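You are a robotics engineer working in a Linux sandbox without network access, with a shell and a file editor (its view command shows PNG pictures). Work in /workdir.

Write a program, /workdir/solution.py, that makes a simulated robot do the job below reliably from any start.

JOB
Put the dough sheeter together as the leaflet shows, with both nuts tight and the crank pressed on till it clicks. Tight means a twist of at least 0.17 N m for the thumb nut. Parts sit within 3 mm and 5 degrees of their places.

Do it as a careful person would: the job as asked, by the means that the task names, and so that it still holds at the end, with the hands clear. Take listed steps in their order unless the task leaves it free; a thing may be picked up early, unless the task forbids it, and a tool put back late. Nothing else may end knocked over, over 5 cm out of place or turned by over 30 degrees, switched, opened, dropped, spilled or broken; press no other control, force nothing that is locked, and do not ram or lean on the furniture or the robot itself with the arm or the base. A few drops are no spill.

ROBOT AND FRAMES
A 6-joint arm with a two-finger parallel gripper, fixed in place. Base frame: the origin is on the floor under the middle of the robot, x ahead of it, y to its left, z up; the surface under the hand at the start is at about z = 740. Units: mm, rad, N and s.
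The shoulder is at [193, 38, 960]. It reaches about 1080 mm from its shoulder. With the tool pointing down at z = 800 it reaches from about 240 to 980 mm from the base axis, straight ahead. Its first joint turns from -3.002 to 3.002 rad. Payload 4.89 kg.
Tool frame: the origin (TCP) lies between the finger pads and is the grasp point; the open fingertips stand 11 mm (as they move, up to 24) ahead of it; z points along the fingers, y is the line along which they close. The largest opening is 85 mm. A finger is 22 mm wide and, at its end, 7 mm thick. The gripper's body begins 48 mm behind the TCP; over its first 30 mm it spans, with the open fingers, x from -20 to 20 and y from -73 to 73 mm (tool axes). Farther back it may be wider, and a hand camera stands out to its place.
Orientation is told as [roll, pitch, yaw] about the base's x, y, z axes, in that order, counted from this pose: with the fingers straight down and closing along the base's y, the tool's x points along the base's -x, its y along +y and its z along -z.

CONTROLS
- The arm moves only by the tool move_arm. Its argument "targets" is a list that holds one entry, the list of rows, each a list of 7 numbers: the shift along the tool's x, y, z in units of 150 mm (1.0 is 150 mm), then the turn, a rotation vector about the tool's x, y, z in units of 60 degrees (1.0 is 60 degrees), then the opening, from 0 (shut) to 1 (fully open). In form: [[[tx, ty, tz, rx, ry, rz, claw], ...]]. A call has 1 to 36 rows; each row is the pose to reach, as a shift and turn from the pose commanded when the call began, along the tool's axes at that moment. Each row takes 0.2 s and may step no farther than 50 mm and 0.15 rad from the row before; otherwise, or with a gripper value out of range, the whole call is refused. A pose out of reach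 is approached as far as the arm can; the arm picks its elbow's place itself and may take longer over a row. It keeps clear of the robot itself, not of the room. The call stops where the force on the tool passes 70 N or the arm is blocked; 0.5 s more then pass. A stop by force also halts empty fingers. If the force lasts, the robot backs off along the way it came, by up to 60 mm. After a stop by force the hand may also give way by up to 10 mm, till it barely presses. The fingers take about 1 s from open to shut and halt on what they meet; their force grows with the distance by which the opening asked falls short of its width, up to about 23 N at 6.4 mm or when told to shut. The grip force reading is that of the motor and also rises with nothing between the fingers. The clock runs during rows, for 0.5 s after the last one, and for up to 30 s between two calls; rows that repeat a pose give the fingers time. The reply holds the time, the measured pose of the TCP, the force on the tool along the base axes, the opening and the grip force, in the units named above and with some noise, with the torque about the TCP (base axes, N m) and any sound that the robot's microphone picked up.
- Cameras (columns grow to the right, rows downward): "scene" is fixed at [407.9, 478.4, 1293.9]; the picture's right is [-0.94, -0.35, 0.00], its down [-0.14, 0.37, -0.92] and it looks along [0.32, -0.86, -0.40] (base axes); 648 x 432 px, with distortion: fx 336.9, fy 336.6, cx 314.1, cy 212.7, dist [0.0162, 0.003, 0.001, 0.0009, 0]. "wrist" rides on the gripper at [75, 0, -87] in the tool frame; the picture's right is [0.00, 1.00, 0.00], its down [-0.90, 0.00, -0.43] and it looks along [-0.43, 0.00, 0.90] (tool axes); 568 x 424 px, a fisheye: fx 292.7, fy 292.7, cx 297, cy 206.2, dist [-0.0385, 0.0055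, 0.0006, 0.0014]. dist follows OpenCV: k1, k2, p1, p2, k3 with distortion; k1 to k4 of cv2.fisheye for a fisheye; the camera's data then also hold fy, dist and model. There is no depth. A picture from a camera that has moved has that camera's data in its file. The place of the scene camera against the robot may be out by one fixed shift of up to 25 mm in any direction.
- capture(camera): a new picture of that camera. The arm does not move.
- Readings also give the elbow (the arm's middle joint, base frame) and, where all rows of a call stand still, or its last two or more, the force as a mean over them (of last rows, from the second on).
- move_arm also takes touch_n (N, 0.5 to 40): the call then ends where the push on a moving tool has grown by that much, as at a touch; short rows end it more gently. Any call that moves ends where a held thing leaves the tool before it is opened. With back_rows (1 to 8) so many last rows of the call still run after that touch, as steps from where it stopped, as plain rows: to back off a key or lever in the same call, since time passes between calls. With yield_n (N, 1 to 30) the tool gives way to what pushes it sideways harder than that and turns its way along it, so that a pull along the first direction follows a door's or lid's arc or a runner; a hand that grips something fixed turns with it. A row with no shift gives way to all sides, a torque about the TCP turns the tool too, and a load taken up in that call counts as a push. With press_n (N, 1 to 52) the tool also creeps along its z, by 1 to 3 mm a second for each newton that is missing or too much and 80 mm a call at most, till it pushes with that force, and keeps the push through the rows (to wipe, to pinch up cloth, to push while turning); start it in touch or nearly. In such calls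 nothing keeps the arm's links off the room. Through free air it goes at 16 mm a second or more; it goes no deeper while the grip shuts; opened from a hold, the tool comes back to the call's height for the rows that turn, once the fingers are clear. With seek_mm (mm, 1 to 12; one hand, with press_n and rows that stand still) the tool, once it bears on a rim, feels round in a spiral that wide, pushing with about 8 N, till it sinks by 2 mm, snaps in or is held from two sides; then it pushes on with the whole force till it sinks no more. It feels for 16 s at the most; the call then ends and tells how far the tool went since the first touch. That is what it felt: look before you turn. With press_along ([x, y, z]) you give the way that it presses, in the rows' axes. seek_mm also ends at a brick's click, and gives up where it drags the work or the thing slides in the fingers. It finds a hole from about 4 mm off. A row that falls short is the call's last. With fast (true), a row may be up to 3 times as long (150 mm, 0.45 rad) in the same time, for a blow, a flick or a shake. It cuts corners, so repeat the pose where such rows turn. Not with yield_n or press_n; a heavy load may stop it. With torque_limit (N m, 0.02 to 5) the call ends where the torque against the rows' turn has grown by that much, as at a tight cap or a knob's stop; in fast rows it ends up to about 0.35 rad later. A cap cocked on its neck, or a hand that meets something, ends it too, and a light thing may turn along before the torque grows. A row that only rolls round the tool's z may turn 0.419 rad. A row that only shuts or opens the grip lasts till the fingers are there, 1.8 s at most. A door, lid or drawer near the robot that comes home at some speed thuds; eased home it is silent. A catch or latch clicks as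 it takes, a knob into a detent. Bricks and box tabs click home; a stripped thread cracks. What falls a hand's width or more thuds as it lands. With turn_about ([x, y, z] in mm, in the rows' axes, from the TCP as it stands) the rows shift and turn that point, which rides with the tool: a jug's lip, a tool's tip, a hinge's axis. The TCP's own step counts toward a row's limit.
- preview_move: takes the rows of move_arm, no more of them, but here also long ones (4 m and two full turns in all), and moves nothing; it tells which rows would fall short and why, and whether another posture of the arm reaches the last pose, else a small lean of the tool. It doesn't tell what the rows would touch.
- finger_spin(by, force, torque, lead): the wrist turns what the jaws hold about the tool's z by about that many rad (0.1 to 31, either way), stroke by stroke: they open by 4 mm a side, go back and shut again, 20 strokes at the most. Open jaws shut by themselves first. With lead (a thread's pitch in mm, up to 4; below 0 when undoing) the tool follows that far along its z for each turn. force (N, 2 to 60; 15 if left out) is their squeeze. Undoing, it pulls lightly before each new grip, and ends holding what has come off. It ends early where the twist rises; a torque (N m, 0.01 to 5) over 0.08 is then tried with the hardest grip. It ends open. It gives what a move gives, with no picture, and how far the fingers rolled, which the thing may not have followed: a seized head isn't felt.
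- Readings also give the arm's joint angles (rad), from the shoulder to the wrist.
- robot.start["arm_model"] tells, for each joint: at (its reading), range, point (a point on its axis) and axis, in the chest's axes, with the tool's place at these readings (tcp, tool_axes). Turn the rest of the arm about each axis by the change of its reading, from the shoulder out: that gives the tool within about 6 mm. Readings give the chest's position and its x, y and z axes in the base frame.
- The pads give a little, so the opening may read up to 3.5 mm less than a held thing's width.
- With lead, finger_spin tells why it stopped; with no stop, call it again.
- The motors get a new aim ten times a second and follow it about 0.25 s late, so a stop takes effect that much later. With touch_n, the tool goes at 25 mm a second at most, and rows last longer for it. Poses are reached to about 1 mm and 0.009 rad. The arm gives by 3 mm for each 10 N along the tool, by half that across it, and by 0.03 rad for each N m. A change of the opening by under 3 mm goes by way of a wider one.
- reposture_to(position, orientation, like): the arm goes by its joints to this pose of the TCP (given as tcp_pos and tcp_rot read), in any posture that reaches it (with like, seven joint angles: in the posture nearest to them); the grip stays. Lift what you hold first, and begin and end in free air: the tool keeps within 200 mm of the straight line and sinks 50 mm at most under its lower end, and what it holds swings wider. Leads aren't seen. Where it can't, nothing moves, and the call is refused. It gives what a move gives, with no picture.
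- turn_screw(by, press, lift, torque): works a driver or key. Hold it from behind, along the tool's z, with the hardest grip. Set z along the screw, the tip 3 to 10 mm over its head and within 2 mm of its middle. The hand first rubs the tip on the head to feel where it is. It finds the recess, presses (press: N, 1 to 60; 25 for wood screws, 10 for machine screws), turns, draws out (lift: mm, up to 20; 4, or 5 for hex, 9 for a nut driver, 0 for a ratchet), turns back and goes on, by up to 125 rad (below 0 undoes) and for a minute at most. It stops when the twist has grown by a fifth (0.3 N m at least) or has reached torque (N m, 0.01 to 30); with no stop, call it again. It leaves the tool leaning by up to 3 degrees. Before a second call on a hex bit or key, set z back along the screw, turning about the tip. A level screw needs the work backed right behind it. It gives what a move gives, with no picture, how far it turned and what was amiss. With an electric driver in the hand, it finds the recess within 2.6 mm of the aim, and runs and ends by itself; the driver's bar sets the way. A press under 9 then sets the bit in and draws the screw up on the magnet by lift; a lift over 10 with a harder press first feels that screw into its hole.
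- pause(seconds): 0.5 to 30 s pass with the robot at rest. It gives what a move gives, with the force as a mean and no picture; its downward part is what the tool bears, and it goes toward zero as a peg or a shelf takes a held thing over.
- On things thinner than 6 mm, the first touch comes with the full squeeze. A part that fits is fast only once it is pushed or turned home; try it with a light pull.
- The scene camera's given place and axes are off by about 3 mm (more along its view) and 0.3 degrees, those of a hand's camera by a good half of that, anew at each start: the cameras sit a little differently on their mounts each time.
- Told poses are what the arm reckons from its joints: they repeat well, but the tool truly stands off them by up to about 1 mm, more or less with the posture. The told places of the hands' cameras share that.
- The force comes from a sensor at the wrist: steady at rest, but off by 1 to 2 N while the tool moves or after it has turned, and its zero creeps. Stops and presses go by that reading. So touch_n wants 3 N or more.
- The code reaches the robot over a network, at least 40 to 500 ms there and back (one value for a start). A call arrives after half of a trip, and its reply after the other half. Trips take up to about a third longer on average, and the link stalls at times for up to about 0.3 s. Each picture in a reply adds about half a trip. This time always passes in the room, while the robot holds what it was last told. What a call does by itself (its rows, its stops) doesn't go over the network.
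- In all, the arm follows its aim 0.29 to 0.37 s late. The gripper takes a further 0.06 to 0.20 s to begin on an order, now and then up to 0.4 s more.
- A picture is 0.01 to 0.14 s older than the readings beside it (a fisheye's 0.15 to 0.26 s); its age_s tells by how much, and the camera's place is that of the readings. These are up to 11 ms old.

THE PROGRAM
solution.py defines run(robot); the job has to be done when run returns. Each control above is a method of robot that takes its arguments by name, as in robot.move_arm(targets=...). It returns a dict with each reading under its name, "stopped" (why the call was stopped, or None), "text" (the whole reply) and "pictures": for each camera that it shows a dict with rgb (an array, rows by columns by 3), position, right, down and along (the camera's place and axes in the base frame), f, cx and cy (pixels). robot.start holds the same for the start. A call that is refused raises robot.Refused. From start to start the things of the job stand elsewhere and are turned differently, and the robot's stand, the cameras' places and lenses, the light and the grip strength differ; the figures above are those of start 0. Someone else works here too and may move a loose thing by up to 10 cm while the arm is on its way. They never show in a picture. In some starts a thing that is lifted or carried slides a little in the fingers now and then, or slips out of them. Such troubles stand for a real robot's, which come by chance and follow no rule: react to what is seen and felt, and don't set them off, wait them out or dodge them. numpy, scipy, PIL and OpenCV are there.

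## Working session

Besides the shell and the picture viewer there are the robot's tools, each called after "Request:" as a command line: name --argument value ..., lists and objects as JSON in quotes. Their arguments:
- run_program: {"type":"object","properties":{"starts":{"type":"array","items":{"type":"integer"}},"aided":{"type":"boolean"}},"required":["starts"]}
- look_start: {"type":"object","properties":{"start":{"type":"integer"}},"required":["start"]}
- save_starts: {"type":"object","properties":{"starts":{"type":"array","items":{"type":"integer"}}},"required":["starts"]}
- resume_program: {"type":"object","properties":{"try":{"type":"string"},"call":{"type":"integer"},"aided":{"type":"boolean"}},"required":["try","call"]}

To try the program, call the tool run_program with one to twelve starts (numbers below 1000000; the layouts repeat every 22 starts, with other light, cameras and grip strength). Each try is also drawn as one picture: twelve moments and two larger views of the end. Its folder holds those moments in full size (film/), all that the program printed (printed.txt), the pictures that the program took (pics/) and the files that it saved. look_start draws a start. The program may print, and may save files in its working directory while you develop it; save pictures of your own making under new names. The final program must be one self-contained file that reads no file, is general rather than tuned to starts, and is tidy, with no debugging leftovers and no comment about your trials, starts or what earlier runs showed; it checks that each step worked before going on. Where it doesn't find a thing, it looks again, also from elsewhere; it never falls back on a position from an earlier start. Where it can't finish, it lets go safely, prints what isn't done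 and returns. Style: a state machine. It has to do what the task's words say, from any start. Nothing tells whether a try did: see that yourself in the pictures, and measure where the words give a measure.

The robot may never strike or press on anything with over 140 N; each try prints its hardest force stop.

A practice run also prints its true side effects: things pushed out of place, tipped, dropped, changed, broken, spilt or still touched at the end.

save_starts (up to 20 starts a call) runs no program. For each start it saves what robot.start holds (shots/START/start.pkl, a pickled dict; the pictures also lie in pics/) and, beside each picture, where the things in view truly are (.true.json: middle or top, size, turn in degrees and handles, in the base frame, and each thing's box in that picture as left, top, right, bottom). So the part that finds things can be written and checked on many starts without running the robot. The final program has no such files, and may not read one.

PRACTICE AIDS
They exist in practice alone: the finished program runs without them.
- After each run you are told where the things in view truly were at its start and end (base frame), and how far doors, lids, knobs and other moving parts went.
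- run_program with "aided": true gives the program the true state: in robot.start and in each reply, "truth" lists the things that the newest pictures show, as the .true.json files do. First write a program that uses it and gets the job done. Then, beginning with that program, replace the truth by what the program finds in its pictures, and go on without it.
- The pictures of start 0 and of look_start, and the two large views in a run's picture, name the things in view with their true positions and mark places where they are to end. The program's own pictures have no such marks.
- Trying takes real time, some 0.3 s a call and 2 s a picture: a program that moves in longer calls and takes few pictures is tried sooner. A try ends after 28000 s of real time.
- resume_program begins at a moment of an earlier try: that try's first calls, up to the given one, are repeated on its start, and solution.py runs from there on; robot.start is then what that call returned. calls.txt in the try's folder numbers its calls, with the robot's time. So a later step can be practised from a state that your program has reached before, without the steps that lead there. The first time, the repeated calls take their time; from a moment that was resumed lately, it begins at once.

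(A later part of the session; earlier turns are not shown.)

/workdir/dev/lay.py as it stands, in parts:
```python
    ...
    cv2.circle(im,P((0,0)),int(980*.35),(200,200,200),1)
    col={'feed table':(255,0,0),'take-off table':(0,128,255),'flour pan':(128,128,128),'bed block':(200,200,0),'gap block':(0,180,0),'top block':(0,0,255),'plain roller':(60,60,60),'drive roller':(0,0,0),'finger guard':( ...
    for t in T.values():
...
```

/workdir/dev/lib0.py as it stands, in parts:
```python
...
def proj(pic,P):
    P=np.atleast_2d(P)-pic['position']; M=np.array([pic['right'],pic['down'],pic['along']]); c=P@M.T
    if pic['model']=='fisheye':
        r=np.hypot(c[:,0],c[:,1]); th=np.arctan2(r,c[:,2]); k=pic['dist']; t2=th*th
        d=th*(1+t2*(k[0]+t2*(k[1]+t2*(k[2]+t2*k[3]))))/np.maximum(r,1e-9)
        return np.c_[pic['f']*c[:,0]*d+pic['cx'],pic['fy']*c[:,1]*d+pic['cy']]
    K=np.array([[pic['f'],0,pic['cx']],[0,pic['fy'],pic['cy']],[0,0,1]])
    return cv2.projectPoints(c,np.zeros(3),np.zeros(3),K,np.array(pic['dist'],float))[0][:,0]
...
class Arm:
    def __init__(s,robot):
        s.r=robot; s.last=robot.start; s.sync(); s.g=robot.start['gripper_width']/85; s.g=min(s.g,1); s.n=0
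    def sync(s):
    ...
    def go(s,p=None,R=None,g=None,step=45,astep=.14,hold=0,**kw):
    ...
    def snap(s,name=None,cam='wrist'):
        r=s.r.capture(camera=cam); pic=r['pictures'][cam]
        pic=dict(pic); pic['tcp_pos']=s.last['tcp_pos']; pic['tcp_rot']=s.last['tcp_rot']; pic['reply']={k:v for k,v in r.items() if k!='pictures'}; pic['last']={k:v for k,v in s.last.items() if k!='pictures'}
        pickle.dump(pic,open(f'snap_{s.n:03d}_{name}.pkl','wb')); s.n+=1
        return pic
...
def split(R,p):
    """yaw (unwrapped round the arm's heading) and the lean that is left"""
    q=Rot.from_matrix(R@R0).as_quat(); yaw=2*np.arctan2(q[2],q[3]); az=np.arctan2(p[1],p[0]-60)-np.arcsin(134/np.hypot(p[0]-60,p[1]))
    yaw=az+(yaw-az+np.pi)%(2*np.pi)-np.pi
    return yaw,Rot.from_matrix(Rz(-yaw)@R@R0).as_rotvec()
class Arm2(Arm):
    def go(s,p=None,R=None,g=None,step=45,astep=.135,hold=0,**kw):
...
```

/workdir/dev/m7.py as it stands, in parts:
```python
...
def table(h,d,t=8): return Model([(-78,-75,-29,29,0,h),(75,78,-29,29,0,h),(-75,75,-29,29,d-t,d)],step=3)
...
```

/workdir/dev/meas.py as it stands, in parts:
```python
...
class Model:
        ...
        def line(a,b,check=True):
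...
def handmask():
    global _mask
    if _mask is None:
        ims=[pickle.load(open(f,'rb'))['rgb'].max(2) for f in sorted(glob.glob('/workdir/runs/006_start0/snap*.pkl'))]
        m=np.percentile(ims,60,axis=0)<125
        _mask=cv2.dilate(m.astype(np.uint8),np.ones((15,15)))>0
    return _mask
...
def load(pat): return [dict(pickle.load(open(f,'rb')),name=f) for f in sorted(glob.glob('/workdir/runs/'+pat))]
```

View /workdir/v/m.png

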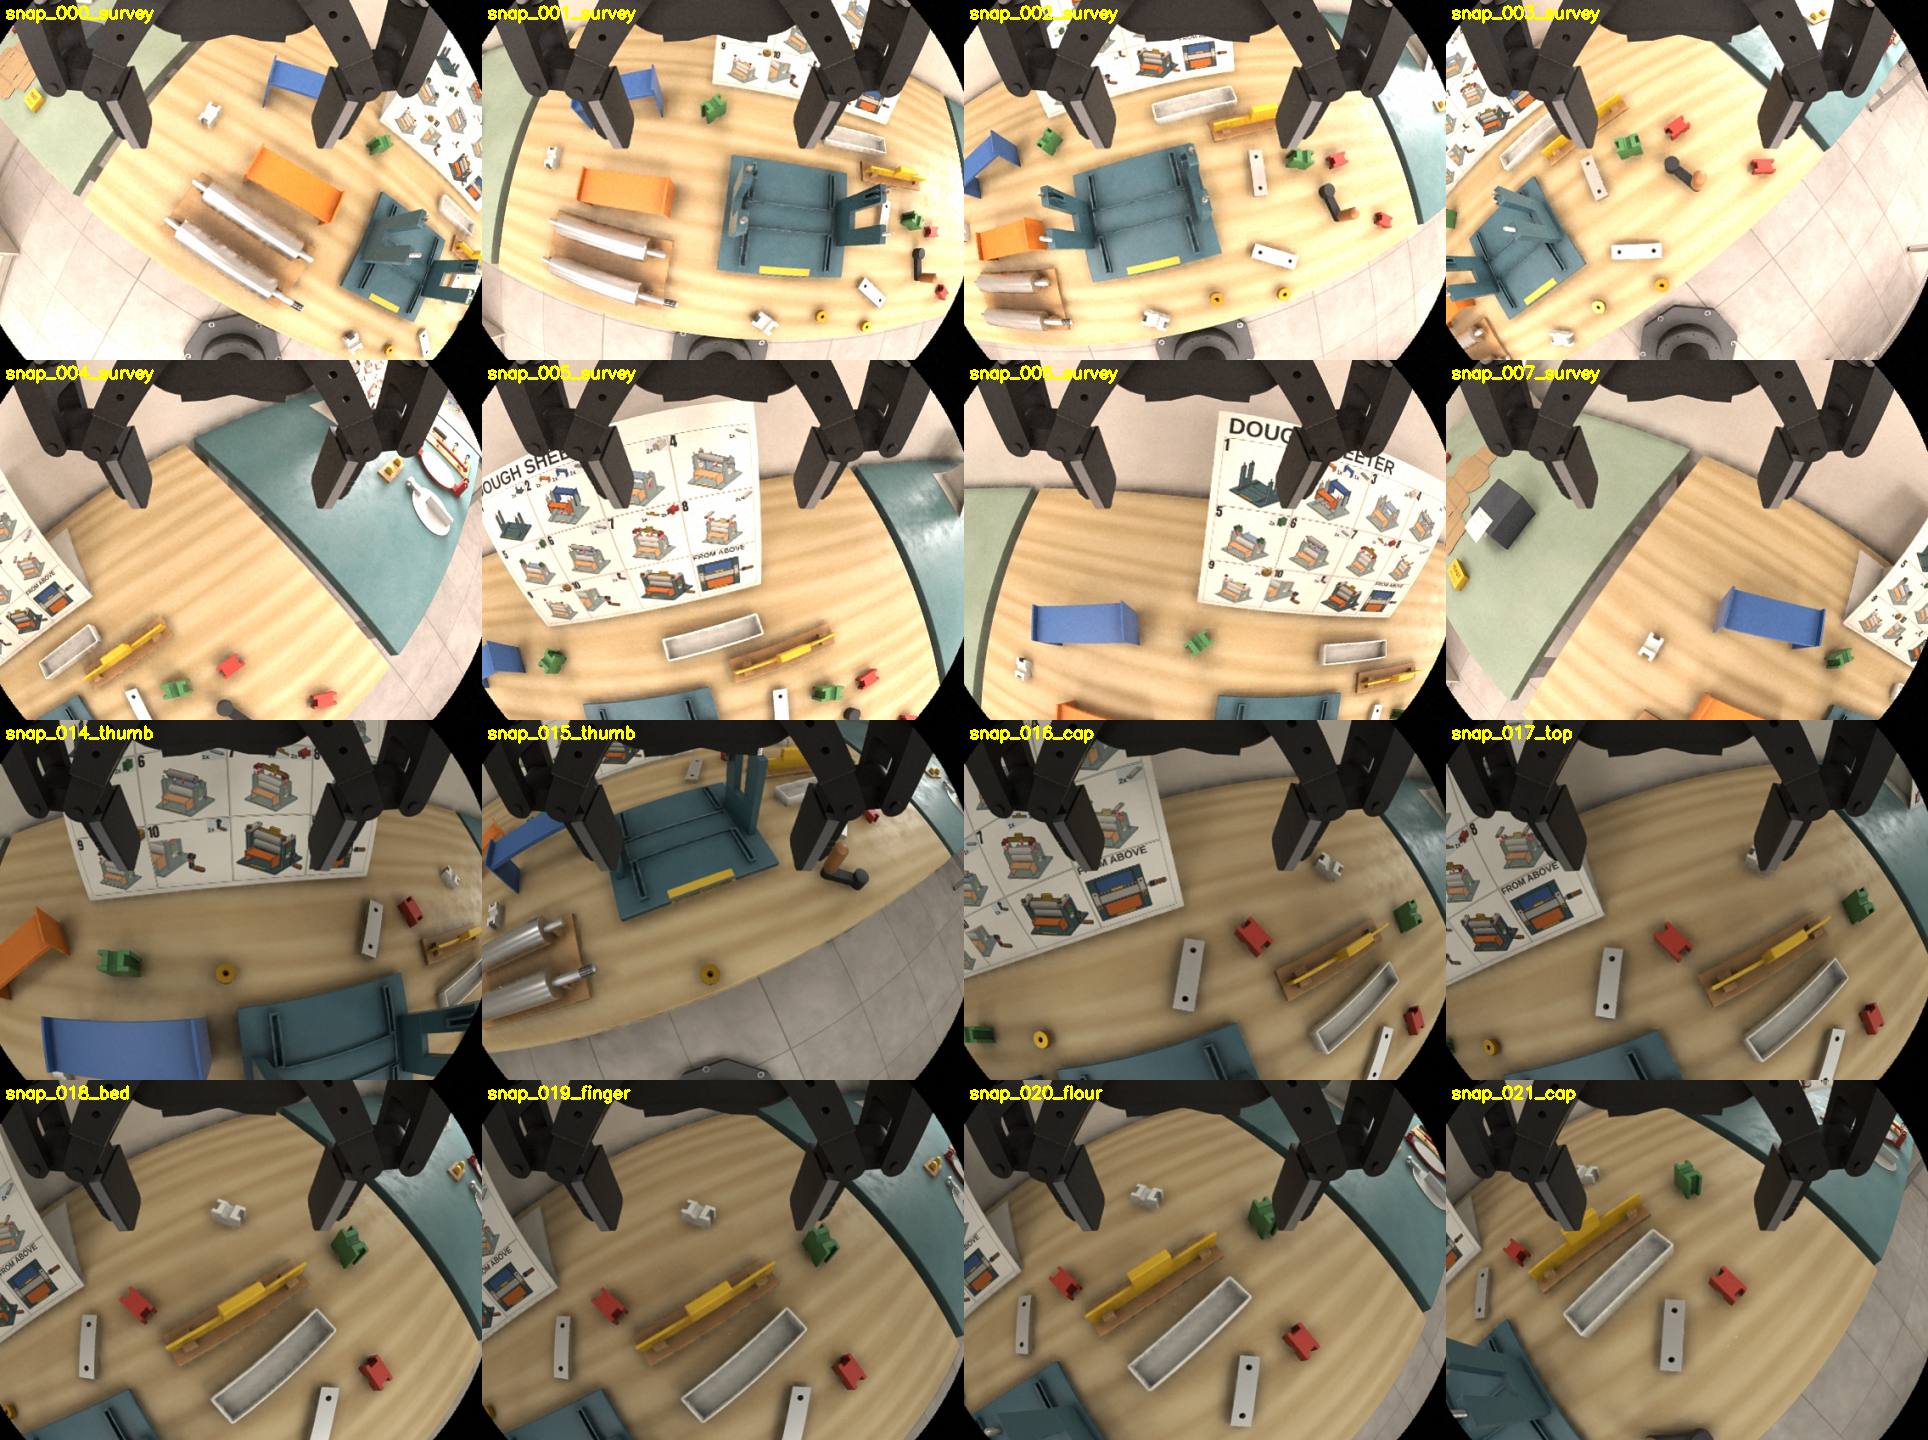

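```bash
mkdir -p /workdir/dev/src && cd /workdir/dev/src && cat > 1_geometry.py <<'E'
"""Puts the dough sheeter together as its leaflet shows.

The hand's camera finds every thing by its colour and then fits the edges of its shape to the
picture. A planner chooses grips that are in reach and clear of the things around. A state machine
(class Assembly) takes the parts in the leaflet's order and checks each by sight and by touch.

Units are mm, N and degrees. A pose is a 4 x 4 matrix. The frame's axes are: x to the right as seen
from its yellow label, y to the back, z up from the table.
"""
import itertools
from dataclasses import dataclass, field
from functools import cached_property

import cv2
import numpy as np
from scipy.spatial.transform import Rotation

# --------------------------------------------------------------------------------------- geometry

X, Y, Z = np.eye(3)
SAME = np.eye(4)
inverse = np.linalg.inv
norm = np.linalg.norm


def shift(vector):
    pose = np.eye(4)
    pose[:3, 3] = vector
    return pose


def turn(axis, degrees):
    pose = np.eye(4)
    pose[:3, :3] = cv2.Rodrigues(np.radians(degrees) * np.asarray(axis, float))[0]
    return pose


def twist(step):
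    """The pose that shifts by step[:3] and turns by the rotation vector step[3:]."""
    return shift(step[:3]) @ turn(step[3:], 1)


def about(pivot, motion):
    """A motion that is given in the pivot's axes, as a motion in the base's axes."""
    return pivot @ motion @ inverse(pivot)


def origin(pose):
    return pose[:3, 3]


def rotation_vector(pose):
    return Rotation.from_matrix(pose[:3, :3]).as_rotvec(degrees=True)


def apply(pose, points):
    return np.asarray(points) @ pose[:3, :3].T + pose[:3, 3]


def apart(first, second):
    """The distance and the angle between two poses."""
    return norm(origin(first) - origin(second)), norm(rotation_vector(inverse(first) @ second))


def wrap(degrees):
    return (degrees + 180) % 360 - 180


@dataclass
class Boxes:
    """A set of boxes, each turned in its own way."""
    centres: np.ndarray
    axes: np.ndarray
    halves: np.ndarray

    @staticmethod
    def between(limits):
        """From rows of (x0, x1, y0, y1, z0, z1)."""
        limits = np.reshape(limits, (-1, 3, 2)).astype(float)
        return Boxes(limits.mean(2), np.tile(np.eye(3), (len(limits), 1, 1)), np.ptp(limits, axis=2) / 2)

    @staticmethod
    def joined(sets):
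        return Boxes(*(np.concatenate(column) for column in zip(*((s.centres, s.axes, s.halves) for s in sets))))

    def at(self, pose):
        return Boxes(apply(pose, self.centres), pose[:3, :3] @ self.axes, self.halves)

    def lattice(self, fractions):
        """For each box, the points at these fractions of its half sizes."""
        steps = np.array(list(itertools.product(fractions, repeat=3)))
        return self.centres[:, None] + (steps * self.halves[:, None]) @ self.axes.transpose(0, 2, 1)

    @cached_property
    def spans(self):
        return np.einsum("nij,nj->ni", abs(self.axes), self.halves)

    def gap(self, other, enough=25.0):
        """The least gap to the other boxes along a separating axis; below 0 where they overlap."""
        offsets = other.centres[None] - self.centres[:, None]
        mine, theirs = np.nonzero((abs(offsets) - self.spans[:, None] - other.spans[None]).max(2) < enough)
        if not len(mine):
            return enough
        a, b = self.axes[mine].transpose(0, 2, 1), other.axes[theirs].transpose(0, 2, 1)
        axes = np.concatenate([a, b, np.cross(a[:, :, None], b[:, None]).reshape(-1, 9, 3) + 1e-9], axis=1)
        axes /= norm(axes, axis=2, keepdims=True)
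        gaps = (abs(axes @ offsets[mine, theirs, :, None])
                - abs(axes @ self.axes[mine]) @ self.halves[mine, :, None]
                - abs(axes @ other.axes[theirs]) @ other.halves[theirs, :, None])
        return min(enough, gaps.max(1).min())


class Shape:
    """A solid of boxes and cylinders along the axes, with the edges that a camera sees on it.

    Boxes are (x0, x1, y0, y1, z0, z1); the smooth ones show no edges. Cylinders and holes are
    (one end, other end, radius). Lines are further edges, as pairs of points.
    """

    def __init__(self, boxes=(), cylinders=(), holes=(), lines=(), smooth=(), spacing=2.0):
        self.spacing = spacing
        self.limits = np.sort(np.reshape([*boxes, *smooth], (-1, 3, 2)).astype(float))
        self.cylinders = [self._rod(*cylinder) for cylinder in cylinders]
        around = [np.c_[a - r * (1 - abs(axis)), a + length * axis + r * (1 - abs(axis))]
                  for a, axis, length, r in self.cylinders]
        self.hull = Boxes.between([*self.limits, *around])
        self.corners = self.hull.lattice((-1, 1)).reshape(-1, 3)
        self.middle = (self.corners.min(0) + self.corners.max(0)) / 2
        self.radius = norm(self.corners - self.middle, axis=1).max()
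        holes = [self._rod(*hole) for hole in holes]
        edges = [self._line(a, b) for a, b in lines]
        edges += [self._box_edges(limits, holes) for limits in self.limits[:len(boxes)]]
        edges += [self._rims(*cylinder) for cylinder in self.cylinders]
        for hole in holes:
            rims = self._rims(*hole)
            edges.append(rims[(abs(rims[:, None, :3] - self.hull.centres) <= self.hull.halves).all(2).any(1)])
        self.fixed_edges = np.vstack(edges)

    @staticmethod
    def _rod(a, b, radius):
        along = np.subtract(b, a, dtype=float)
        return np.array(a, float), along / norm(along), norm(along), radius

    def _line(self, a, b):
        """Rows of (point, direction) along a line."""
        along = np.subtract(b, a, dtype=float)
        count = max(1, int(norm(along) / self.spacing))
        points = a + np.outer((np.arange(count) + 0.5) / count, along)
        return np.c_[points, np.tile(along / norm(along), (count, 1))]

    def _rims(self, start, axis, length, radius):
        count = max(12, int(2 * np.pi * radius / self.spacing))
        angles = (np.arange(count) + 0.5) * 2 * np.pi / count
        out = np.outer(np.cos(angles), np.roll(axis, 1)) + np.outer(np.sin(angles), np.roll(axis, 2))
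        return np.vstack([np.c_[start + end * axis + radius * out, np.cross(axis, out)] for end in (0, length)])

    def _box_edges(self, limits, holes):
        """The box's edges, less those that lie flush with another box or in a hole."""
        pairs = itertools.combinations(itertools.product(*limits), 2)
        edges = np.vstack([self._line(a, b) for a, b in pairs if np.not_equal(a, b).sum() == 1])
        points, u, v = edges[:, :3], np.roll(edges[:, 3:], 1, 1), np.roll(edges[:, 3:], 2, 1)
        probes = np.array([points + 0.05 * (i * u + j * v) for i in (1, -1) for j in (1, -1)])[:, :, None]
        filled = ((probes > self.limits[..., 0]) & (probes < self.limits[..., 1])).all(3).any(2)
        keep = filled.sum(0) % 2 == 1
        for start, axis, _, radius in holes:
            keep &= norm(np.cross(points - start, axis), axis=1) > radius
        return edges[keep]

    def hides(self, points, eye, margin=-0.15):
        """For each point, whether the solid (grown by the margin) lies between it and the eye."""
        rays = eye - points + 1e-9
        low = (self.limits[..., 0] - margin - points[:, None]) / rays[:, None]
        high = (self.limits[..., 1] + margin - points[:, None]) / rays[:, None]
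        spans = [(np.minimum(low, high).max(2).T, np.maximum(low, high).min(2).T)]
        for start, axis, length, radius in self.cylinders:
            across, heading = np.cross(points - start, axis), np.cross(rays, axis)
            square = (heading ** 2).sum(1)
            nearest = -(across * heading).sum(1) / square
            half = np.sqrt(np.maximum(nearest ** 2 - ((across ** 2).sum(1) - (radius + margin) ** 2) / square, 0))
            ends = (np.array([[-margin], [length + margin]]) - (points - start) @ axis) / (rays @ axis)
            spans.append((np.maximum(nearest - half, ends.min(0)), np.minimum(nearest + half, ends.max(0))))
        enter, leave = (np.vstack(column) for column in zip(*spans))
        return ((leave > np.maximum(enter, 0)) & (enter < 1)).any(0)

    def edges(self, eye):
        """Rows of (point, direction) on the edges and outlines that are seen from the eye."""
        edges = [self.fixed_edges]
        for start, axis, length, radius in self.cylinders:
            side = np.cross(axis, eye - start)
            ratio = radius / max(norm(side), 1e-9)
            if ratio < 1:
                side /= norm(side)
                for sign in (1, -1):
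                    foot = start + radius * (ratio * np.cross(side, axis) + sign * np.sqrt(1 - ratio ** 2) * side)
                    edges.append(self._line(foot, foot + length * axis))
        edges = np.vstack(edges)
        return edges[~self.hides(edges[:, :3], eye)]


E
cat > 2_things.py <<'E'
# ------------------------------------------------------------------------------------- the things

TABLE_TOP = 740.0


@dataclass
class Grip:
    tool: np.ndarray  # the tool's pose in the part's axes
    width: float
    cost: float


@dataclass(eq=False)
class Kind:
    """What is known of a kind of thing before it is seen."""
    name: str
    colour: str
    shape: Shape
    symmetries: list = field(default_factory=lambda: [SAME])
    pinches: tuple = ()  # (closing axis, width, point between the pads, fingertips' reach beyond it, cost)
    toppled: tuple = ()  # the turns that it can rest in, other than upright
    stand: Shape = None  # what it is delivered on, in its own axes
    patch: Boxes = None  # where to look for its colour, if not all over
    travel: float = 0.0  # how far it goes in its guides before it is seated
    fall: float = 0.0  # how much of that it may slide by itself, where the hand can't follow

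    @cached_property
    def rests(self):
        """Its poses over a point of the table; the first is the one it is delivered in."""
        lowest = (self.stand or self.shape).corners[:, 2].min()
        return [shift(-lowest * Z)] + [shift(-apply(way, self.shape.corners)[:, 2].min() * Z) @ way
                                       for way in self.toppled]

    @cached_property
    def grips(self):
        """Each pinch from every side on which the hand is clear of the part itself."""
        grips = []
        for (axis, width, point, reach, cost), sign in itertools.product(self.pinches, (1, -1)):
            for angle in range(0, 360, 15):
                along = apply(turn(axis, angle), np.roll(axis, 1))
                tool = shift(point + (reach - fingertip(width)) * along)
                tool[:3, :3] = np.c_[np.cross(sign * axis, along), sign * axis, along]
                if hand(width + 4).at(tool).gap(self.shape.hull) > 1:
                    grips.append(Grip(tool, width, cost))
        return grips


def mirrored(*boxes):
    """The boxes and their mirror images in x."""
    return [(sign * box[0], sign * box[1], *box[2:]) for box in boxes for sign in (1, -1)]


def fourfold(x0, x1, y0, y1, z0, z1):
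    """The box and its mirror images in x and y."""
    return mirrored((x0, x1, y0, y1, z0, z1), (x0, x1, -y0, -y1, z0, z1))


def outline(*corners):
    return list(zip(corners, corners[1:] + corners[:1]))


def turns(axis, step):
    return [turn(axis, angle) for angle in range(0, 360, step)]


def both_ways(poses):
    return [turn(Z, angle) @ pose for angle in (0, 180) for pose in poses]


def table_kind(name, colour, height):
    deck = height - 12
    shape = Shape([*mirrored((75, 78, -29, 29, 0, height)), (-75, 75, -29, 29, deck - 8, deck)], spacing=3)
    pinches = [(Y, 58, (x, 0, deck - 4), 16, abs(x) / 10) for x in (0, 12, -12)]
    return Kind(name, colour, shape, turns(Z, 180), pinches, (turn(X, 90), turn(X, 180)), travel=8)


def block_kind(name, colour, height, grooves, depth, travel, fall):
    shape = Shape([(-12, 12, -14.4, 14.4, 0, height), *fourfold(6.75, 12, 14.4, 21, 0, height)],
                  holes=[((-12, 0, z), (12, 0, z), 6.3) for z in grooves],
                  lines=[((-12, y, z), (12, y, z)) for z in grooves for y in (-6.3, 6.3)], spacing=1.5)
    middle = (0, 0, height / 2)
    pinches = [(X, 24, (0, 0, height - 7), depth - 7, 0), (X, 24, middle, 5, 1), (Y, 42, middle, 5, 1),
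               (Y, 42, (0, 0, height - 7), 4, 2), (Z, height, middle, 5, 1)]
    toppled = [turn(Y, 90), turn(X, 90)]
    if len(grooves) == 2:
        return Kind(name, colour, shape, both_ways(turns(X, 180)), pinches, toppled, travel=travel, fall=fall)
    return Kind(name, colour, shape, turns(Z, 180), pinches, toppled + [turn(X, 180)], travel=travel, fall=fall)


def roller_kind(name, shaft_end, travel, fall):
    shape = Shape(cylinders=[((-85, 0, 0), (85, 0, 0), 20), ((-116, 0, 0), (-85, 0, 0), 6),
                             ((85, 0, 0), (shaft_end, 0, 0), 6)], spacing=3)
    cradle = Shape([(-108, 108, -38, 38, -34, -23), *mirrored((87, 99, -16, 16, -23, 0))])
    symmetries = both_ways(turns(X, 5)) if shaft_end == 116 else turns(X, 5)
    kind = Kind(name, "pale", shape, symmetries, toppled=[SAME], stand=cradle, travel=travel, fall=fall)
    kind.grips = [Grip(shift((x, 0, fingertip(40) - reach)) @ way, 40, cost + abs(x) / 6)
                  for reach, cost in ((13, 0), (8, 1)) for x in (0, 12, -12) for way in both_ways([turn(X, 180)])]
    return kind


def fingertip(opening):
    """How far the fingertips stand ahead of the TCP."""
    return float(np.interp(opening, (25, 40, 60, 85), (24, 23, 19, 11)))


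def hand(opening):
    """The gripper and its camera in the tool's axes."""
    tip, inner = fingertip(opening), opening / 2
    boxes = [(-20, 20, -38, 38, -96, -48), (-38, 38, -38, 38, -200, -90),
             (62, 100, -16, 16, -122, -85), (-58, 62, -18, 18, -135, -82)]
    for sign in (1, -1):
        boxes += [(-11, 11, sign * inner, sign * (inner + 7), tip - 38, tip),
                  (-11, 11, sign * inner, sign * (inner + 13), tip - 45, tip - 8),
                  (-19.5, 19.5, sign * max(inner - 8, 9), sign * (inner + 32), tip - 62, tip - 42),
                  (-19.5, 19.5, sign * 9, sign * (63 + opening / 8.5), -96, tip - 55)]
    return Boxes.between(boxes)


UPRIGHT_X, STUD_Y = 99, -29
FRAME = Kind("frame", "teal", Shape(
    [(-115, 115, -100, 100, 1, 13), *mirrored((93, 105, -42, 42, 13, 60)), *fourfold(93, 105, 15.2, 42, 60, 148)],
    cylinders=[((x, y, 148), (x, y, top), 3) for x in (UPRIGHT_X, -UPRIGHT_X)
               for y, top in ((STUD_Y, 170), (-STUD_Y, 163))],
    lines=outline((-45, -97, 14.3), (45, -97, 14.3), (45, -85, 14.3), (-45, -85, 14.3)),
    smooth=[*mirrored((87, 92.9, 23, 34, 112, 147)), *fourfold(71, 82, 23, 89, 13, 22), (-84, 84, -23, 23, 0, 19)],
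    spacing=3))
LEAFLET = Kind("leaflet", "pale", Shape([(-210, 210, 0, 3, 0, 297)], spacing=8),
               patch=Boxes.between((-210, 210, 0, 30, 0, 40)))
LEAFLET.rests = [shift(2 * Z) @ turn(X, -29)]

FLOUR_PAN = Kind(
    "flour pan", "pale",
    Shape([(-80, 80, -19, 19, 0, 22)], lines=outline((-78, -17, 22), (78, -17, 22), (78, 17, 22), (-78, 17, 22)),
          spacing=3),
    turns(Z, 180),
    [(Y, 38, (x, 0, 15), 6, abs(x) / 10) for x in (0, 14, -14)] + [(Z, 22, (0, 0, 11), 0, 2)],
    [turn(X, 90), turn(X, 180)], travel=5)
TAKE_OFF_TABLE = table_kind("take-off table", "orange", 64)
FEED_TABLE = table_kind("feed table", "blue", 98)
BED_BLOCK = block_kind("bed block", "pale", 22, grooves=[22], depth=11, travel=88, fall=10)
GAP_BLOCK = block_kind("gap block", "green", 43, grooves=[0, 43], depth=18, travel=66, fall=0)
TOP_BLOCK = block_kind("top block", "red", 21, grooves=[0], depth=9, travel=23, fall=10)
DRIVE_ROLLER = roller_kind("drive roller", 150, travel=72, fall=12)
PLAIN_ROLLER = roller_kind("plain roller", 116, travel=29, fall=0)
FINGER_GUARD = Kind(
    "finger guard", "yellow", Shape([(-92, 92, -1.5, 1.5, 0, 30), (-25, 25, -6, 6, 26, 52)], spacing=3),
    turns(Z, 180), [(Y, 12, (0, 0, 42), 7, 0), (X, 50, (0, 0, 43), 3, 2)], [turn(X, 90)],
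    stand=Shape([(-85, 85, -18, 18, -10, 0), *mirrored((54, 66, -9, 9, 0, 10))]), travel=33)
CAP_BAR = Kind(
    "cap bar", "pale",
    Shape([(-12, 12, -42, 42, 0, 12)], holes=[((0, y, 0), (0, y, 12), 3.7) for y in (STUD_Y, -STUD_Y)], spacing=1.5),
    both_ways(turns(Y, 180)), [(X, 24, (0, 0, 7), 5, 0), (X, 24, (0, 0, 9), 0, 1), (Z, 12, (0, 0, 6), 0, 1)],
    [turn(Y, 90)], travel=22)
THUMB_NUT = Kind(
    "thumb nut", "yellow",
    Shape(cylinders=[((0, 0, 4.4), (0, 0, 16), 11.8), ((0, 0, 0), (0, 0, 4.4), 7)],
          holes=[((0, 0, 0), (0, 0, 16), 3.4)], spacing=1.5),
    turns(Z, 15), [(Y, 23.6, (0, 0, 10), 6, 0), (Y, 23.6, (0, 0, 11), 2, 1)], [turn(X, 180)], travel=10)
CRANK = Kind(
    "crank", "dark",
    Shape([(0, 56, -8, 8, 0, 12)], cylinders=[((0, 0, 0), (0, 0, 23), 13), ((56, 0, 14), (56, 0, 65), 10.5)]),
    pinches=[(Y, 26, (0, 0, 14), 5, 0)], patch=Boxes.between([(-12, 12, -12, 12, 0, 23), (0, 46, -8, 8, 0, 12)]),
    travel=18)


@dataclass(eq=False)
class Step:
    """One part of the leaflet and its seat, in the frame's axes."""
    name: str
    kind: Kind
    seat: np.ndarray


def one(kind, seat):
    return [Step(kind.name, kind, seat)]


def pair(kind, y, z):
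    return [Step(f"{side} {kind.name}", kind, shift((x, y, z)))
            for side, x in (("left", -UPRIGHT_X), ("right", UPRIGHT_X))]


STEPS = [*one(FLOUR_PAN, shift((0, 0, 14))),
         *one(TAKE_OFF_TABLE, shift((0, -56, 14))),
         *one(FEED_TABLE, shift((0, 56, 14))),
         *pair(BED_BLOCK, 0, 60),
         *one(DRIVE_ROLLER, shift((0, 0, 82))),
         *pair(GAP_BLOCK, 0, 82),
         *one(PLAIN_ROLLER, shift((0, 0, 125))),
         *one(FINGER_GUARD, shift((0, 28.5, 114))),
         *pair(TOP_BLOCK, 0, 125),
         *pair(CAP_BAR, 0, 148),
         *pair(THUMB_NUT, STUD_Y, 160),
         *one(CRANK, shift((132, 0, 82)) @ turn(Y, 90))]


@dataclass(eq=False)
class Thing:
    """A thing of the room, as last seen."""
    kind: Kind
    pose: np.ndarray
    score: float = 0.0

    @property
    def middle(self):
        return apply(self.pose, self.kind.shape.middle)

    def hides(self, points, eye):
        local = inverse(self.pose)
        return self.kind.shape.hides(apply(local, points), apply(local, eye), margin=0.3)


E
cat > 3_vision.py <<'E'
# ----------------------------------------------------------------------------------------- vision

WOOD = np.array([200.0, 165.0, 115.0])  # pictures are balanced so that the table has this colour
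COLOURS = {  # ranges of hue, saturation and brightness
    "wood": ((26, 46), (0.27, 0.56), (95, 999)),
    "pale": ((-180, 180), (0.0, 0.25), (90, 999)),
    "dark": ((-180, 180), (0.0, 0.36), (0, 115)),
    "teal": ((150, 212), (0.15, 1.0), (15, 999)),
    "blue": ((208, 250), (0.3, 1.0), (30, 999)),
    "green": ((75, 150), (0.3, 1.0), (20, 999)),
    "red": ((-20, 13), (0.45, 1.0), (40, 999)),
    "orange": ((13, 32), (0.64, 1.0), (70, 999)),
    "yellow": ((33, 65), (0.58, 1.0), (50, 999)),
}
EDGE_WAYS = 8  # edges are sorted into so many directions
ON_TABLE = np.array([20, 20, 0, 0, 0, 20.0])  # how freely a fit may shift and turn a thing


def hue_saturation_value(image):
    return cv2.split(cv2.cvtColor(image.astype(np.float32), cv2.COLOR_RGB2HSV))


class Camera:
    """What all pictures of the hand's camera share: its place on the tool and its colour cast."""

    def __init__(self, data, tool):
        pose = shift(data["position"])
        pose[:3, :3] = Rotation.from_matrix(np.c_[data["right"], data["down"], data["along"]]).as_matrix()
        self.mount = inverse(tool) @ pose
        hue, saturation, value = hue_saturation_value(cv2.blur(data["rgb"], (5, 5)))
        warm = (hue > 20) & (hue < 50) & (saturation < 0.6) & (value > 0.6 * np.percentile(value, 80))
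        wood = warm & (saturation > 0.75 * np.percentile(saturation[warm], 90))
        self.gains = WOOD / np.median(data["rgb"][wood], axis=0)


class Picture:
    """A picture of the hand's camera."""

    def __init__(self, data, tool, opening, camera):
        self.data, self.tool, self.camera = data, tool, camera
        self.image = cv2.GaussianBlur((data["rgb"] * camera.gains).astype(np.float32), (0, 0), 0.7)
        self.size = np.array(self.image.shape[1::-1])
        self.free = np.zeros(self.image.shape[:2], np.float32)  # 1 where the hand isn't in the way
        cv2.circle(self.free, (int(data["cx"]), int(data["cy"])), int(0.97 * data["f"]), 1, -1)
        cv2.rectangle(self.free, (0, 0), tuple(self.size - 1), 0, 6)
        body = hand(opening).at(tool)
        for points in body.lattice((-1, 0, 1))[hand(opening).centres[:, 2] > -80]:
            cv2.fillConvexPoly(self.free, cv2.convexHull(self.project(points).astype(np.int32)), 0)
        self.free = cv2.erode(self.free, np.ones((7, 7)))
        self.masks = {}

    @property
    def pose(self):
        return self.tool @ self.camera.mount

    def project(self, points):
        local = apply(inverse(self.pose), points)
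        off_axis = np.maximum(norm(local[..., :2], axis=-1), 1e-9)
        angle = np.arctan2(off_axis, local[..., 2])
        scale = angle * np.polyval([*self.data["dist"][::-1], 1], angle ** 2) / off_axis
        return local[..., :2] * scale[..., None] * (self.data["f"], self.data["fy"]) + (self.data["cx"], self.data["cy"])

    @staticmethod
    def sample(layer, pixels, how=cv2.INTER_LINEAR):
        """The layer's values at rows of pixels, 0 beyond the picture."""
        return cv2.remap(layer, pixels.astype(np.float32), None, how)

    def shows(self, points, others=()):
        """For each point, whether it is in view, with neither the hand nor the other things before it."""
        if not len(points):
            return np.zeros(0, bool)
        seen = self.sample(self.free, self.project(points)[None])[0] > 0.5
        for other in others:
            seen[seen] = ~other.hides(points[seen], origin(self.pose))
        return seen

    def mask(self, colour):
        if colour not in self.masks:
            (first, last), saturations, values = COLOURS[colour]
            hue, saturation, value = hue_saturation_value(self.image)
            inside = ((hue - first) % 360 <= last - first) & (saturation >= saturations[0]) \
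                & (saturation <= saturations[1]) & (value >= values[0]) & (value <= values[1])
            self.masks[colour] = inside.astype(np.float32)
        return self.masks[colour]

    @cached_property
    def edge_distances(self):
        """For each direction, every pixel's distance from the nearest edge that runs in it."""
        slopes = np.stack([cv2.Sobel(self.image, -1, 1, 0), cv2.Sobel(self.image, -1, 0, 1)])
        steepest = (slopes ** 2).sum(0).argmax(2)[None, :, :, None]
        across, down = np.take_along_axis(slopes, steepest, 3)[..., 0]
        least = max(20, 2.5 * np.median(np.hypot(across, down)[self.free > 0]))
        edges = cv2.Canny(across.astype(np.int16), down.astype(np.int16), least, 1.8 * least, L2gradient=True) > 0
        ways = np.arctan2(down, across)
        blank = [~edges | (abs(np.sin(ways - np.pi * k / EDGE_WAYS)) > 0.42) for k in range(EDGE_WAYS)]
        return np.array([cv2.distanceTransform(b.astype(np.uint8), cv2.DIST_L2, 3).clip(0, 99) for b in blank],
                        np.float16)

    def outline(self, shape, pose, others=()):
        """The shape's edges in view: their points, their pixels and their normals in the picture."""
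        edges = shape.edges(apply(inverse(pose), origin(self.pose)))
        points = apply(pose, edges[:, :3])
        pixels = self.project(points)
        along = self.project(apply(pose, edges[:, :3] + edges[:, 3:])) - pixels
        lengths = norm(along, axis=1)
        keep = self.shows(points, others) & (lengths * norm(points - origin(self.pose), axis=1) > 0.2 * self.data["f"])
        return points[keep], pixels[keep], along[keep, ::-1] * (1, -1) / lengths[keep, None]

    def slopes(self, points, normals):
        """How many pixels each point goes along its normal for 1 mm along x, y and z."""
        return ((self.project(points + np.eye(3)[:, None]) - self.project(points)) * normals).sum(2).T

    def nearest_edges(self, pixels, normals, reach):
        """How far along each normal the best edge within reach lies, and how strong it is."""
        steps = np.arange(-reach - 1, reach + 1.01, 0.5)
        lines = pixels[:, None] + normals[:, None] * steps[:, None]
        beside = (normals[:, ::-1] * (1, -1))[:, None]
        profiles = sum(self.sample(self.image, lines + k * beside, cv2.INTER_CUBIC) for k in (-1, 0, 1)) / 3
        slopes = norm(profiles[:, 2:] - profiles[:, :-2], axis=2)
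        before, here, after, steps = slopes[:, :-2], slopes[:, 1:-1], slopes[:, 2:], steps[2:-2]
        peaks = here * ((here >= before) & (here > after))
        best = (np.arange(len(pixels)), (np.sqrt(peaks) * np.exp(-0.6 * (steps / reach) ** 2)).argmax(1))
        bend = np.minimum(before[best] - 2 * here[best] + after[best], -1e-6)
        return steps[best[1]] + np.clip(0.25 * (before[best] - after[best]) / bend, -0.5, 0.5), peaks[best]


def motion_slopes(points, slopes, pivot):
    """Picture.slopes for the six ways in which a body can shift and turn about the pivot."""
    slopes = slopes @ pivot[:3, :3]
    return np.c_[slopes, np.radians(np.cross(apply(inverse(pivot), points), slopes))]


def fit(shape, pose, pictures, freedom, others=(), pivot=None, reaches=(3, 2, 2, 1.5), mount_freedom=(0,) * 6):
    """Moves the pose until the shape's edges lie on those of the pictures.

    The freedom tells how far the pose may be off, along and about the pivot's axes. With a
    mount_freedom, the camera's place on the tool is set right in the same go.
    """
    pivot = shift(apply(pose, shape.middle)) if pivot is None else pivot
    scales = np.r_[freedom, mount_freedom]
    total = np.zeros(12)
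    for reach in reaches:
        stiffness, pull = np.eye(12), -total
        for picture in pictures:
            points, pixels, normals = picture.outline(shape, pose, others)
            if len(points):
                offsets, strengths = picture.nearest_edges(pixels, normals, reach)
                weights = np.clip((strengths - 3) / 15, 0, 1) / (1 + (3 * offsets / reach) ** 2) ** 2
                slopes = picture.slopes(points, normals)
                rows = np.c_[motion_slopes(points, slopes, pivot), -motion_slopes(points, slopes, picture.pose)] * scales
                stiffness += rows.T @ (rows * weights[:, None])
                pull += rows.T @ (offsets * weights)
        step = np.linalg.solve(stiffness, pull)
        total += step
        pose = about(pivot, twist(step[:6] * scales[:6])) @ pose
        pictures[0].camera.mount = pictures[0].camera.mount @ twist(step[6:] * scales[6:])
    return pose


def likeness(kind, pose, pictures, others=()):
    """How well the pictures show such a thing at this pose, from 0 to 1: by its edges and its colour."""
    inner = kind.patch or kind.shape.hull
    inner = apply(pose, inner.lattice((-0.6, 0, 0.6))[inner.halves.prod(1) > inner.halves.prod(1).max() / 8])
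    inner = inner.reshape(-1, 3)
    on_edge, in_colour = [False] * 5, [0.0]
    for picture in pictures:
        _, pixels, normals = picture.outline(kind.shape, pose, others)
        if len(pixels):
            offsets, strengths = picture.nearest_edges(pixels, normals, 3)
            on_edge += list((abs(offsets) < 1) & (strengths > 6))
        colours = picture.sample(picture.mask(kind.colour), picture.project(inner)[None])[0]
        in_colour += list(colours[picture.shows(inner, others)])
    return np.mean(on_edge) * min(1, np.mean(in_colour) / 0.6)


def best_pictures(thing, pictures, others=(), count=3):
    """The pictures that show most of the thing from near by."""
    points = apply(thing.pose, thing.kind.shape.corners)
    worth = [picture.shows(points, others).mean() ** 2 / norm(thing.middle - origin(picture.pose))
             for picture in pictures]
    return [pictures[k] for k in np.argsort(worth)[::-1][:count] if worth[k] >= 0.4 * max(worth)]


class Chart:
    """A square piece of the table, as a grid onto which pictures are laid."""

    def __init__(self, centre, half, cell=3.0):
        self.cell, self.corner = cell, np.asarray(centre[:2]) - half
        steps = np.arange(0, 2 * half, cell)
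        self.places = self.corner + np.stack(np.meshgrid(steps, steps), -1)

    def cells(self, points):
        return np.round((np.asarray(points)[..., :2] - self.corner) / self.cell).astype(np.int32)

    def share(self, colour, pictures, height):
        """For each cell at this height, how far the pictures show the colour; steep views count most."""
        points = np.dstack([self.places, np.full(self.places.shape[:2], height)])
        votes, weights = 0, 1e-3
        for picture in pictures:
            rays, pixels = origin(picture.pose) - points, picture.project(points)
            weight = picture.sample(picture.free, pixels) * (rays[..., 2] / norm(rays, axis=2)) ** 8
            votes = votes + weight * picture.sample(picture.mask(colour), pixels)
            weights = weights + weight
        return (votes / weights).astype(np.float32)


def colour_guesses(kind, rest, pictures, chart, count, allowed):
    """The poses at which a thing resting so would best cover a patch of its colour."""
    patch = (kind.patch or kind.shape.hull).at(rest)
    share = chart.share(kind.colour, pictures, np.average(patch.centres[:, 2], weights=patch.halves.prod(1)))
    stencil = Chart((0, 0), chart.cell * int(norm(patch.lattice((-1, 1))[..., :2], axis=2).max() / chart.cell + 7),
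                    chart.cell)
    headings = np.arange(0, 360, 10)
    scores = []
    for heading in headings:
        inside = np.zeros(stencil.places.shape[:2], np.float32)
        for corners in patch.at(turn(Z, heading)).lattice((-1, 1)):
            cv2.fillConvexPoly(inside, cv2.convexHull(stencil.cells(corners)), 1)
        around = cv2.dilate(inside, np.ones((9, 9))) - cv2.dilate(inside, np.ones((3, 3)))
        scores.append(cv2.filter2D(share, -1, inside / inside.sum() - around / around.sum(),
                                   borderType=cv2.BORDER_CONSTANT))
    scores = np.array(scores) * allowed
    guesses = []
    while len(guesses) < count and scores.max() > 0.15:
        heading, row, column = np.unravel_index(scores.argmax(), scores.shape)
        guesses.append((shift((*chart.places[row, column], 0)) @ turn(Z, headings[heading]) @ rest, scores.max()))
        scores[:, norm(chart.places - chart.places[row, column], axis=2) < np.clip(kind.shape.radius, 25, 50)] = 0
    return guesses


def edge_guesses(shape, pose, pictures, count=3):
    """The poses on the table round this one, also end for end, that lay most of the edges on edges."""
    pivot = shift(apply(pose, shape.middle))
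    step = max(1.5, shape.radius / 70)
    shifts = step * np.array(list(itertools.product(range(-6, 7), repeat=2)))
    span = min(90, 2400 / shape.radius)
    angles = np.arange(-span, span, np.degrees(1.3 * step / shape.radius))
    guesses = []
    for angle in np.r_[angles, angles + 180]:
        turned = about(pivot, turn(Z, angle)) @ pose
        hits = [np.zeros((3, len(shifts)))]
        for picture in pictures:
            points, pixels, normals = (column[::2] for column in picture.outline(shape, turned))
            moves = np.stack([picture.project(points + axis) - pixels for axis in (X, Y)], 1)
            spots = np.clip(np.round(pixels[:, None] + shifts @ moves), 0, picture.size - 1).astype(int)
            ways = np.round(np.arctan2(normals[:, 1], normals[:, 0]) * EDGE_WAYS / np.pi).astype(int) % EDGE_WAYS
            hits.append(np.maximum(0, 1 - picture.edge_distances[ways[:, None], spots[..., 1], spots[..., 0]] / 3.5))
        scores = np.vstack(hits).mean(0)
        guesses.append((scores.max(), shift((*shifts[scores.argmax()], 0)) @ turned))
    return [pose for _, pose in sorted(guesses, key=lambda guess: -guess[0])[:count]]


def find(kind, rests, pictures, chart, count, allowed=True, others=()):
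    """Things of this kind that the pictures may show on the chart, the likeliest first."""
    found = []
    for rest in rests:
        for guess, contrast in colour_guesses(kind, rest, pictures, chart, count, allowed):
            best = best_pictures(Thing(kind, guess), pictures, others)
            poses = [fit(kind.shape, pose, best, ON_TABLE, others) for pose in edge_guesses(kind.shape, guess, best[:2])]
            things = [Thing(kind, pose, likeness(kind, pose, best, others) * min(1, 0.5 + contrast)) for pose in poses]
            found.append(max(things, key=lambda thing: thing.score))
    return sorted(found, key=lambda thing: -thing.score)


E
cd .. && cat > dv.py <<'E'
"""offline helpers: loads the sources into this module"""
import glob,pickle,json,time,sys,os
exec(compile(''.join(open(f).read() for f in sorted(glob.glob('/workdir/dev/src/[1-8]*.py'))),'core','exec'))
np.set_printoptions(suppress=True,precision=2,linewidth=170)
def toolpose(d):
    T=shift(d['tcp_pos']); T[:3,:3]=Rotation.from_euler('xyz',d['tcp_rot']).as_matrix()@np.diag([-1.,1,-1]); return T
def startpic(s):
    d=pickle.load(open(f'/workdir/shots/{s}/start.pkl','rb')); T=toolpose(d); cam=Camera(d['pictures']['wrist'],T)
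    return Picture(d['pictures']['wrist'],T,85,cam)
def snaps(pat,cam):
    out=[]
    for f in sorted(glob.glob('/workdir/runs/'+pat)):
        d=pickle.load(open(f,'rb')); p=Picture(d,toolpose(d),d['last']['gripper_width'],cam); p.name=f.split('/')[-1]; out.append(p)
    return out
KINDS={s.kind.name:s.kind for s in STEPS}
def truth(s):
    T={}
    for c in ['scene','wrist']:
        for t in json.load(open(f'/workdir/shots/{s%22}/pics/000_{c}.true.json'))['things']: T[tuple(t['centre'])]=t
    out=[]
    for c,t in T.items():
        k=KINDS[t['name']]; yaw=t['yaw']-{'plain roller':90,'drive roller':100.2}.get(k.name,0)
        out.append(Thing(k,shift(c)@turn(Z,yaw)@shift(-k.shape.middle)))
    return out
def yawof(T): return np.degrees(np.arctan2(T[1,0],T[0,0]))
def overlay(p,things,centre=None,half=100,sc=3,others=(),label='',free=False):
    c=p.project(things[0].middle) if centre is None else np.array(centre)
    o=np.round(c)-[half,half*.75]
    im=np.clip(p.data['rgb']*p.camera.gains*(1-.35*(1-p.free[...,None])*[0,1,0] if free else 1),0,255)[:,:,::-1].astype(np.uint8)
    im=cv2.warpAffine(im,np.array([[sc,0,-o[0]*sc],[0,sc,-o[1]*sc]],float),(int(2*half*sc),int(1.5*half*sc)),flags=cv2.INTER_CUBIC)
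    im=(255*(im/255.)**.8).astype(np.uint8)
    for t in things:
        for u in (p.outline(t.kind.shape,t.pose,[x for x in [*things,*others] if x is not t])[1]-o)*sc: cv2.circle(im,(int(u[0]*16),int(u[1]*16)),10,(255,0,255),-1,cv2.LINE_AA,4)
    im=im[::-1,::-1].copy(); cv2.putText(im,label,(4,14),0,.45,(0,0,0),3); cv2.putText(im,label,(4,14),0,.45,(0,255,255),1); return im
def grid(ims,cols,out='/workdir/v/m.png'):
    h=max(i.shape[0] for i in ims);w=max(i.shape[1] for i in ims); ims=[cv2.copyMakeBorder(i,0,h-i.shape[0]+2,0,w-i.shape[1]+2,0) for i in ims]
    while len(ims)%cols: ims.append(ims[0]*0)
    cv2.imwrite(out,np.vstack([np.hstack(ims[i:i+cols]) for i in range(0,len(ims),cols)]))
E
cat > t1.py <<'E'
from dv import *
acc={}
for s in (4,7,12,13,14,16,17,19,21):
    p0=startpic(s); P=snaps(f'009_start{s}/snap*.pkl',p0.camera)
    print(s,WOOD/p0.camera.gains,end='; ')
    T=truth(s)
    for t in T:
        h=t.kind.shape.hull; pts=apply(t.pose,h.lattice((-.6,0,.6))[h.halves.prod(1).argmax()])
        for p in P:
            ok=p.shows(pts,[o for o in T if o is not t])
            if norm(t.middle[:2]-origin(p.pose)[:2])<170 and ok.any():
                acc.setdefault(t.kind.name,[]).append(np.array(hue_saturation_value(p.sample(p.image,p.project(pts[ok])[None])))[:,0].T)
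print()
for k,v in acc.items():
    v=np.vstack(v); v[:,0]=(v[:,0]+60)%360-60; print(f'{k:15s}',*[np.percentile(v[:,i],[3,15,50,85,97]).round(2 if i==1 else 0) for i in range(3)])
for s in range(24):
    p=startpic(s); t0=time.time()
    f=find(FRAME,[shift(740*Z)],[p],Chart(origin(p.tool),600,5),3)
    print(s,[(origin(t.pose)[:2].round(),int(yawof(t.pose)),round(float(t.score),2)) for t in f[:2]],round(time.time()-t0,1))
E
python t1.py
```

```text
4 [93. 75. 52.]; 7 [252. 213. 153.]; 12 [195. 154. 111.]; 13 [195. 165. 121.]; 14 [149. 126.  90.]; 16 [155. 134.  96.]; 17 [154. 134.  94.]; 19 [216. 179. 127.]; 21 [165. 141. 100.]; 
feed table      [215. 216. 217. 218. 219.] [0.38 0.43 0.49 0.52 0.56] [121. 134. 150. 171. 184.]
take-off table  [22. 23. 24. 25. 34.] [0.62 0.68 0.75 0.8  0.82] [198. 202. 228. 256. 279.]
flour pan       [31. 34. 36. 40. 45.] [0.13 0.15 0.17 0.19 0.21] [125. 147. 168. 194. 218.]
bed block       [32. 34. 36. 40. 44.] [0.07 0.14 0.16 0.18 0.21] [155. 183. 212. 249. 275.]
gap block       [ 86.  99. 106. 110. 113.] [0.39 0.4  0.43 0.46 0.5 ] [ 70.  90. 116. 141. 161.]
top block       [5. 6. 6. 7. 9.] [0.63 0.68 0.71 0.73 0.75] [146. 179. 200. 221. 239.]
plain roller    [23. 28. 32. 37. 47.] [0.04 0.08 0.16 0.26 0.38] [111. 133. 168. 244. 318.]
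drive roller    [25. 28. 33. 38. 50.] [0.04 0.07 0.14 0.2  0.25] [115. 140. 174. 242. 304.]
finger guard    [38. 40. 41. 42. 52.] [0.67 0.73 0.79 0.85 0.88] [141. 162. 195. 225. 255.]
cap bar         [29. 31. 34. 38. 43.] [0.06 0.11 0.15 0.18 0.26] [ 82. 162. 197. 220. 266.]
thumb nut       [32. 36. 38. 40. 46.] [0.54 0.68 0.77 0.82 0.95] [ 61. 131. 159. 202. 282.]
0 [(array([ 492., -443.]), -135, 0.74), (array([ 471., -466.]), -135, 0.31)] 2.1
1 [(array([ 494., -447.]), -135, 0.74), (array([ 506., -468.]), 28, 0.34)] 1.9
2 [(array([ 462., -626.]), 46, 0.76), (array([ 518., -527.]), -109, 0.29)] 1.7
3 [(array([ 355., -515.]), -134, 0.71), (array([ 387., -515.]), 68, 0.32)] 1.8
4 [(array([ 423., -590.]), -135, 0.8), (array([ 449., -564.]), -135, 0.36)] 1.8
5 [(array([ 562., -516.]), -135, 0.65), (array([ 521., -505.]), -108, 0.25)] 1.9
6 [(array([ 420., -512.]), -134, 0.67), (array([ 455., -527.]), -46, 0.28)] 1.8
7 [(array([ 423., -448.]), -134, 0.78), (array([ 453., -418.]), 45, 0.31)] 2.0
8 [(array([ 438., -509.]), -45, 0.41), (array([ 408., -509.]), -145, 0.3)] 2.1
9 [(array([ 531., -555.]), -135, 0.76), (array([ 524., -575.]), 30, 0.31)] 1.9
10 [(array([ 519., -583.]), 136, 0.36), (array([ 527., -529.]), 145, 0.23)] 1.8
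11 [(array([ 423., -586.]), 43, 0.47), (array([ 452., -546.]), -139, 0.2)] 1.7
12 [(array([ 457., -481.]), 45, 0.57), (array([ 439., -506.]), -145, 0.26)] 1.6
13 [(array([ 568., -516.]), 45, 0.72), (array([ 578., -546.]), 31, 0.36)] 2.2
14 [(array([ 531., -409.]), -135, 0.81), (array([ 506., -434.]), -134, 0.32)] 2.3
15 [(array([ 423., -590.]), -135, 0.68), (array([ 447., -590.]), -43, 0.39)] 2.0
16 [(array([ 532., -482.]), -134, 0.76), (array([ 505., -512.]), 45, 0.4)] 2.1
17 [(array([ 381., -618.]), -132, 0.47), (array([ 307., -653.]), 115, 0.26)] 1.7
18 [(array([   39., -1126.]), 145, 0.14), (array([   74., -1070.]), 179, 0.12)] 2.0
19 [(array([ 528., -551.]), -140, 0.35), (array([ 537., -503.]), -122, 0.3)] 1.8
20 [] 0.1
21 [(array([ 352., -586.]), -135, 0.72), (array([ 372., -560.]), -135, 0.25)] 2.2
22 [(array([ 493., -444.]), -134, 0.69), (array([ 520., -415.]), -133, 0.34)] 2.1
23 [(array([ 495., -444.]), -134, 0.78), (array([ 470., -468.]), -135, 0.31)] 2.2
```

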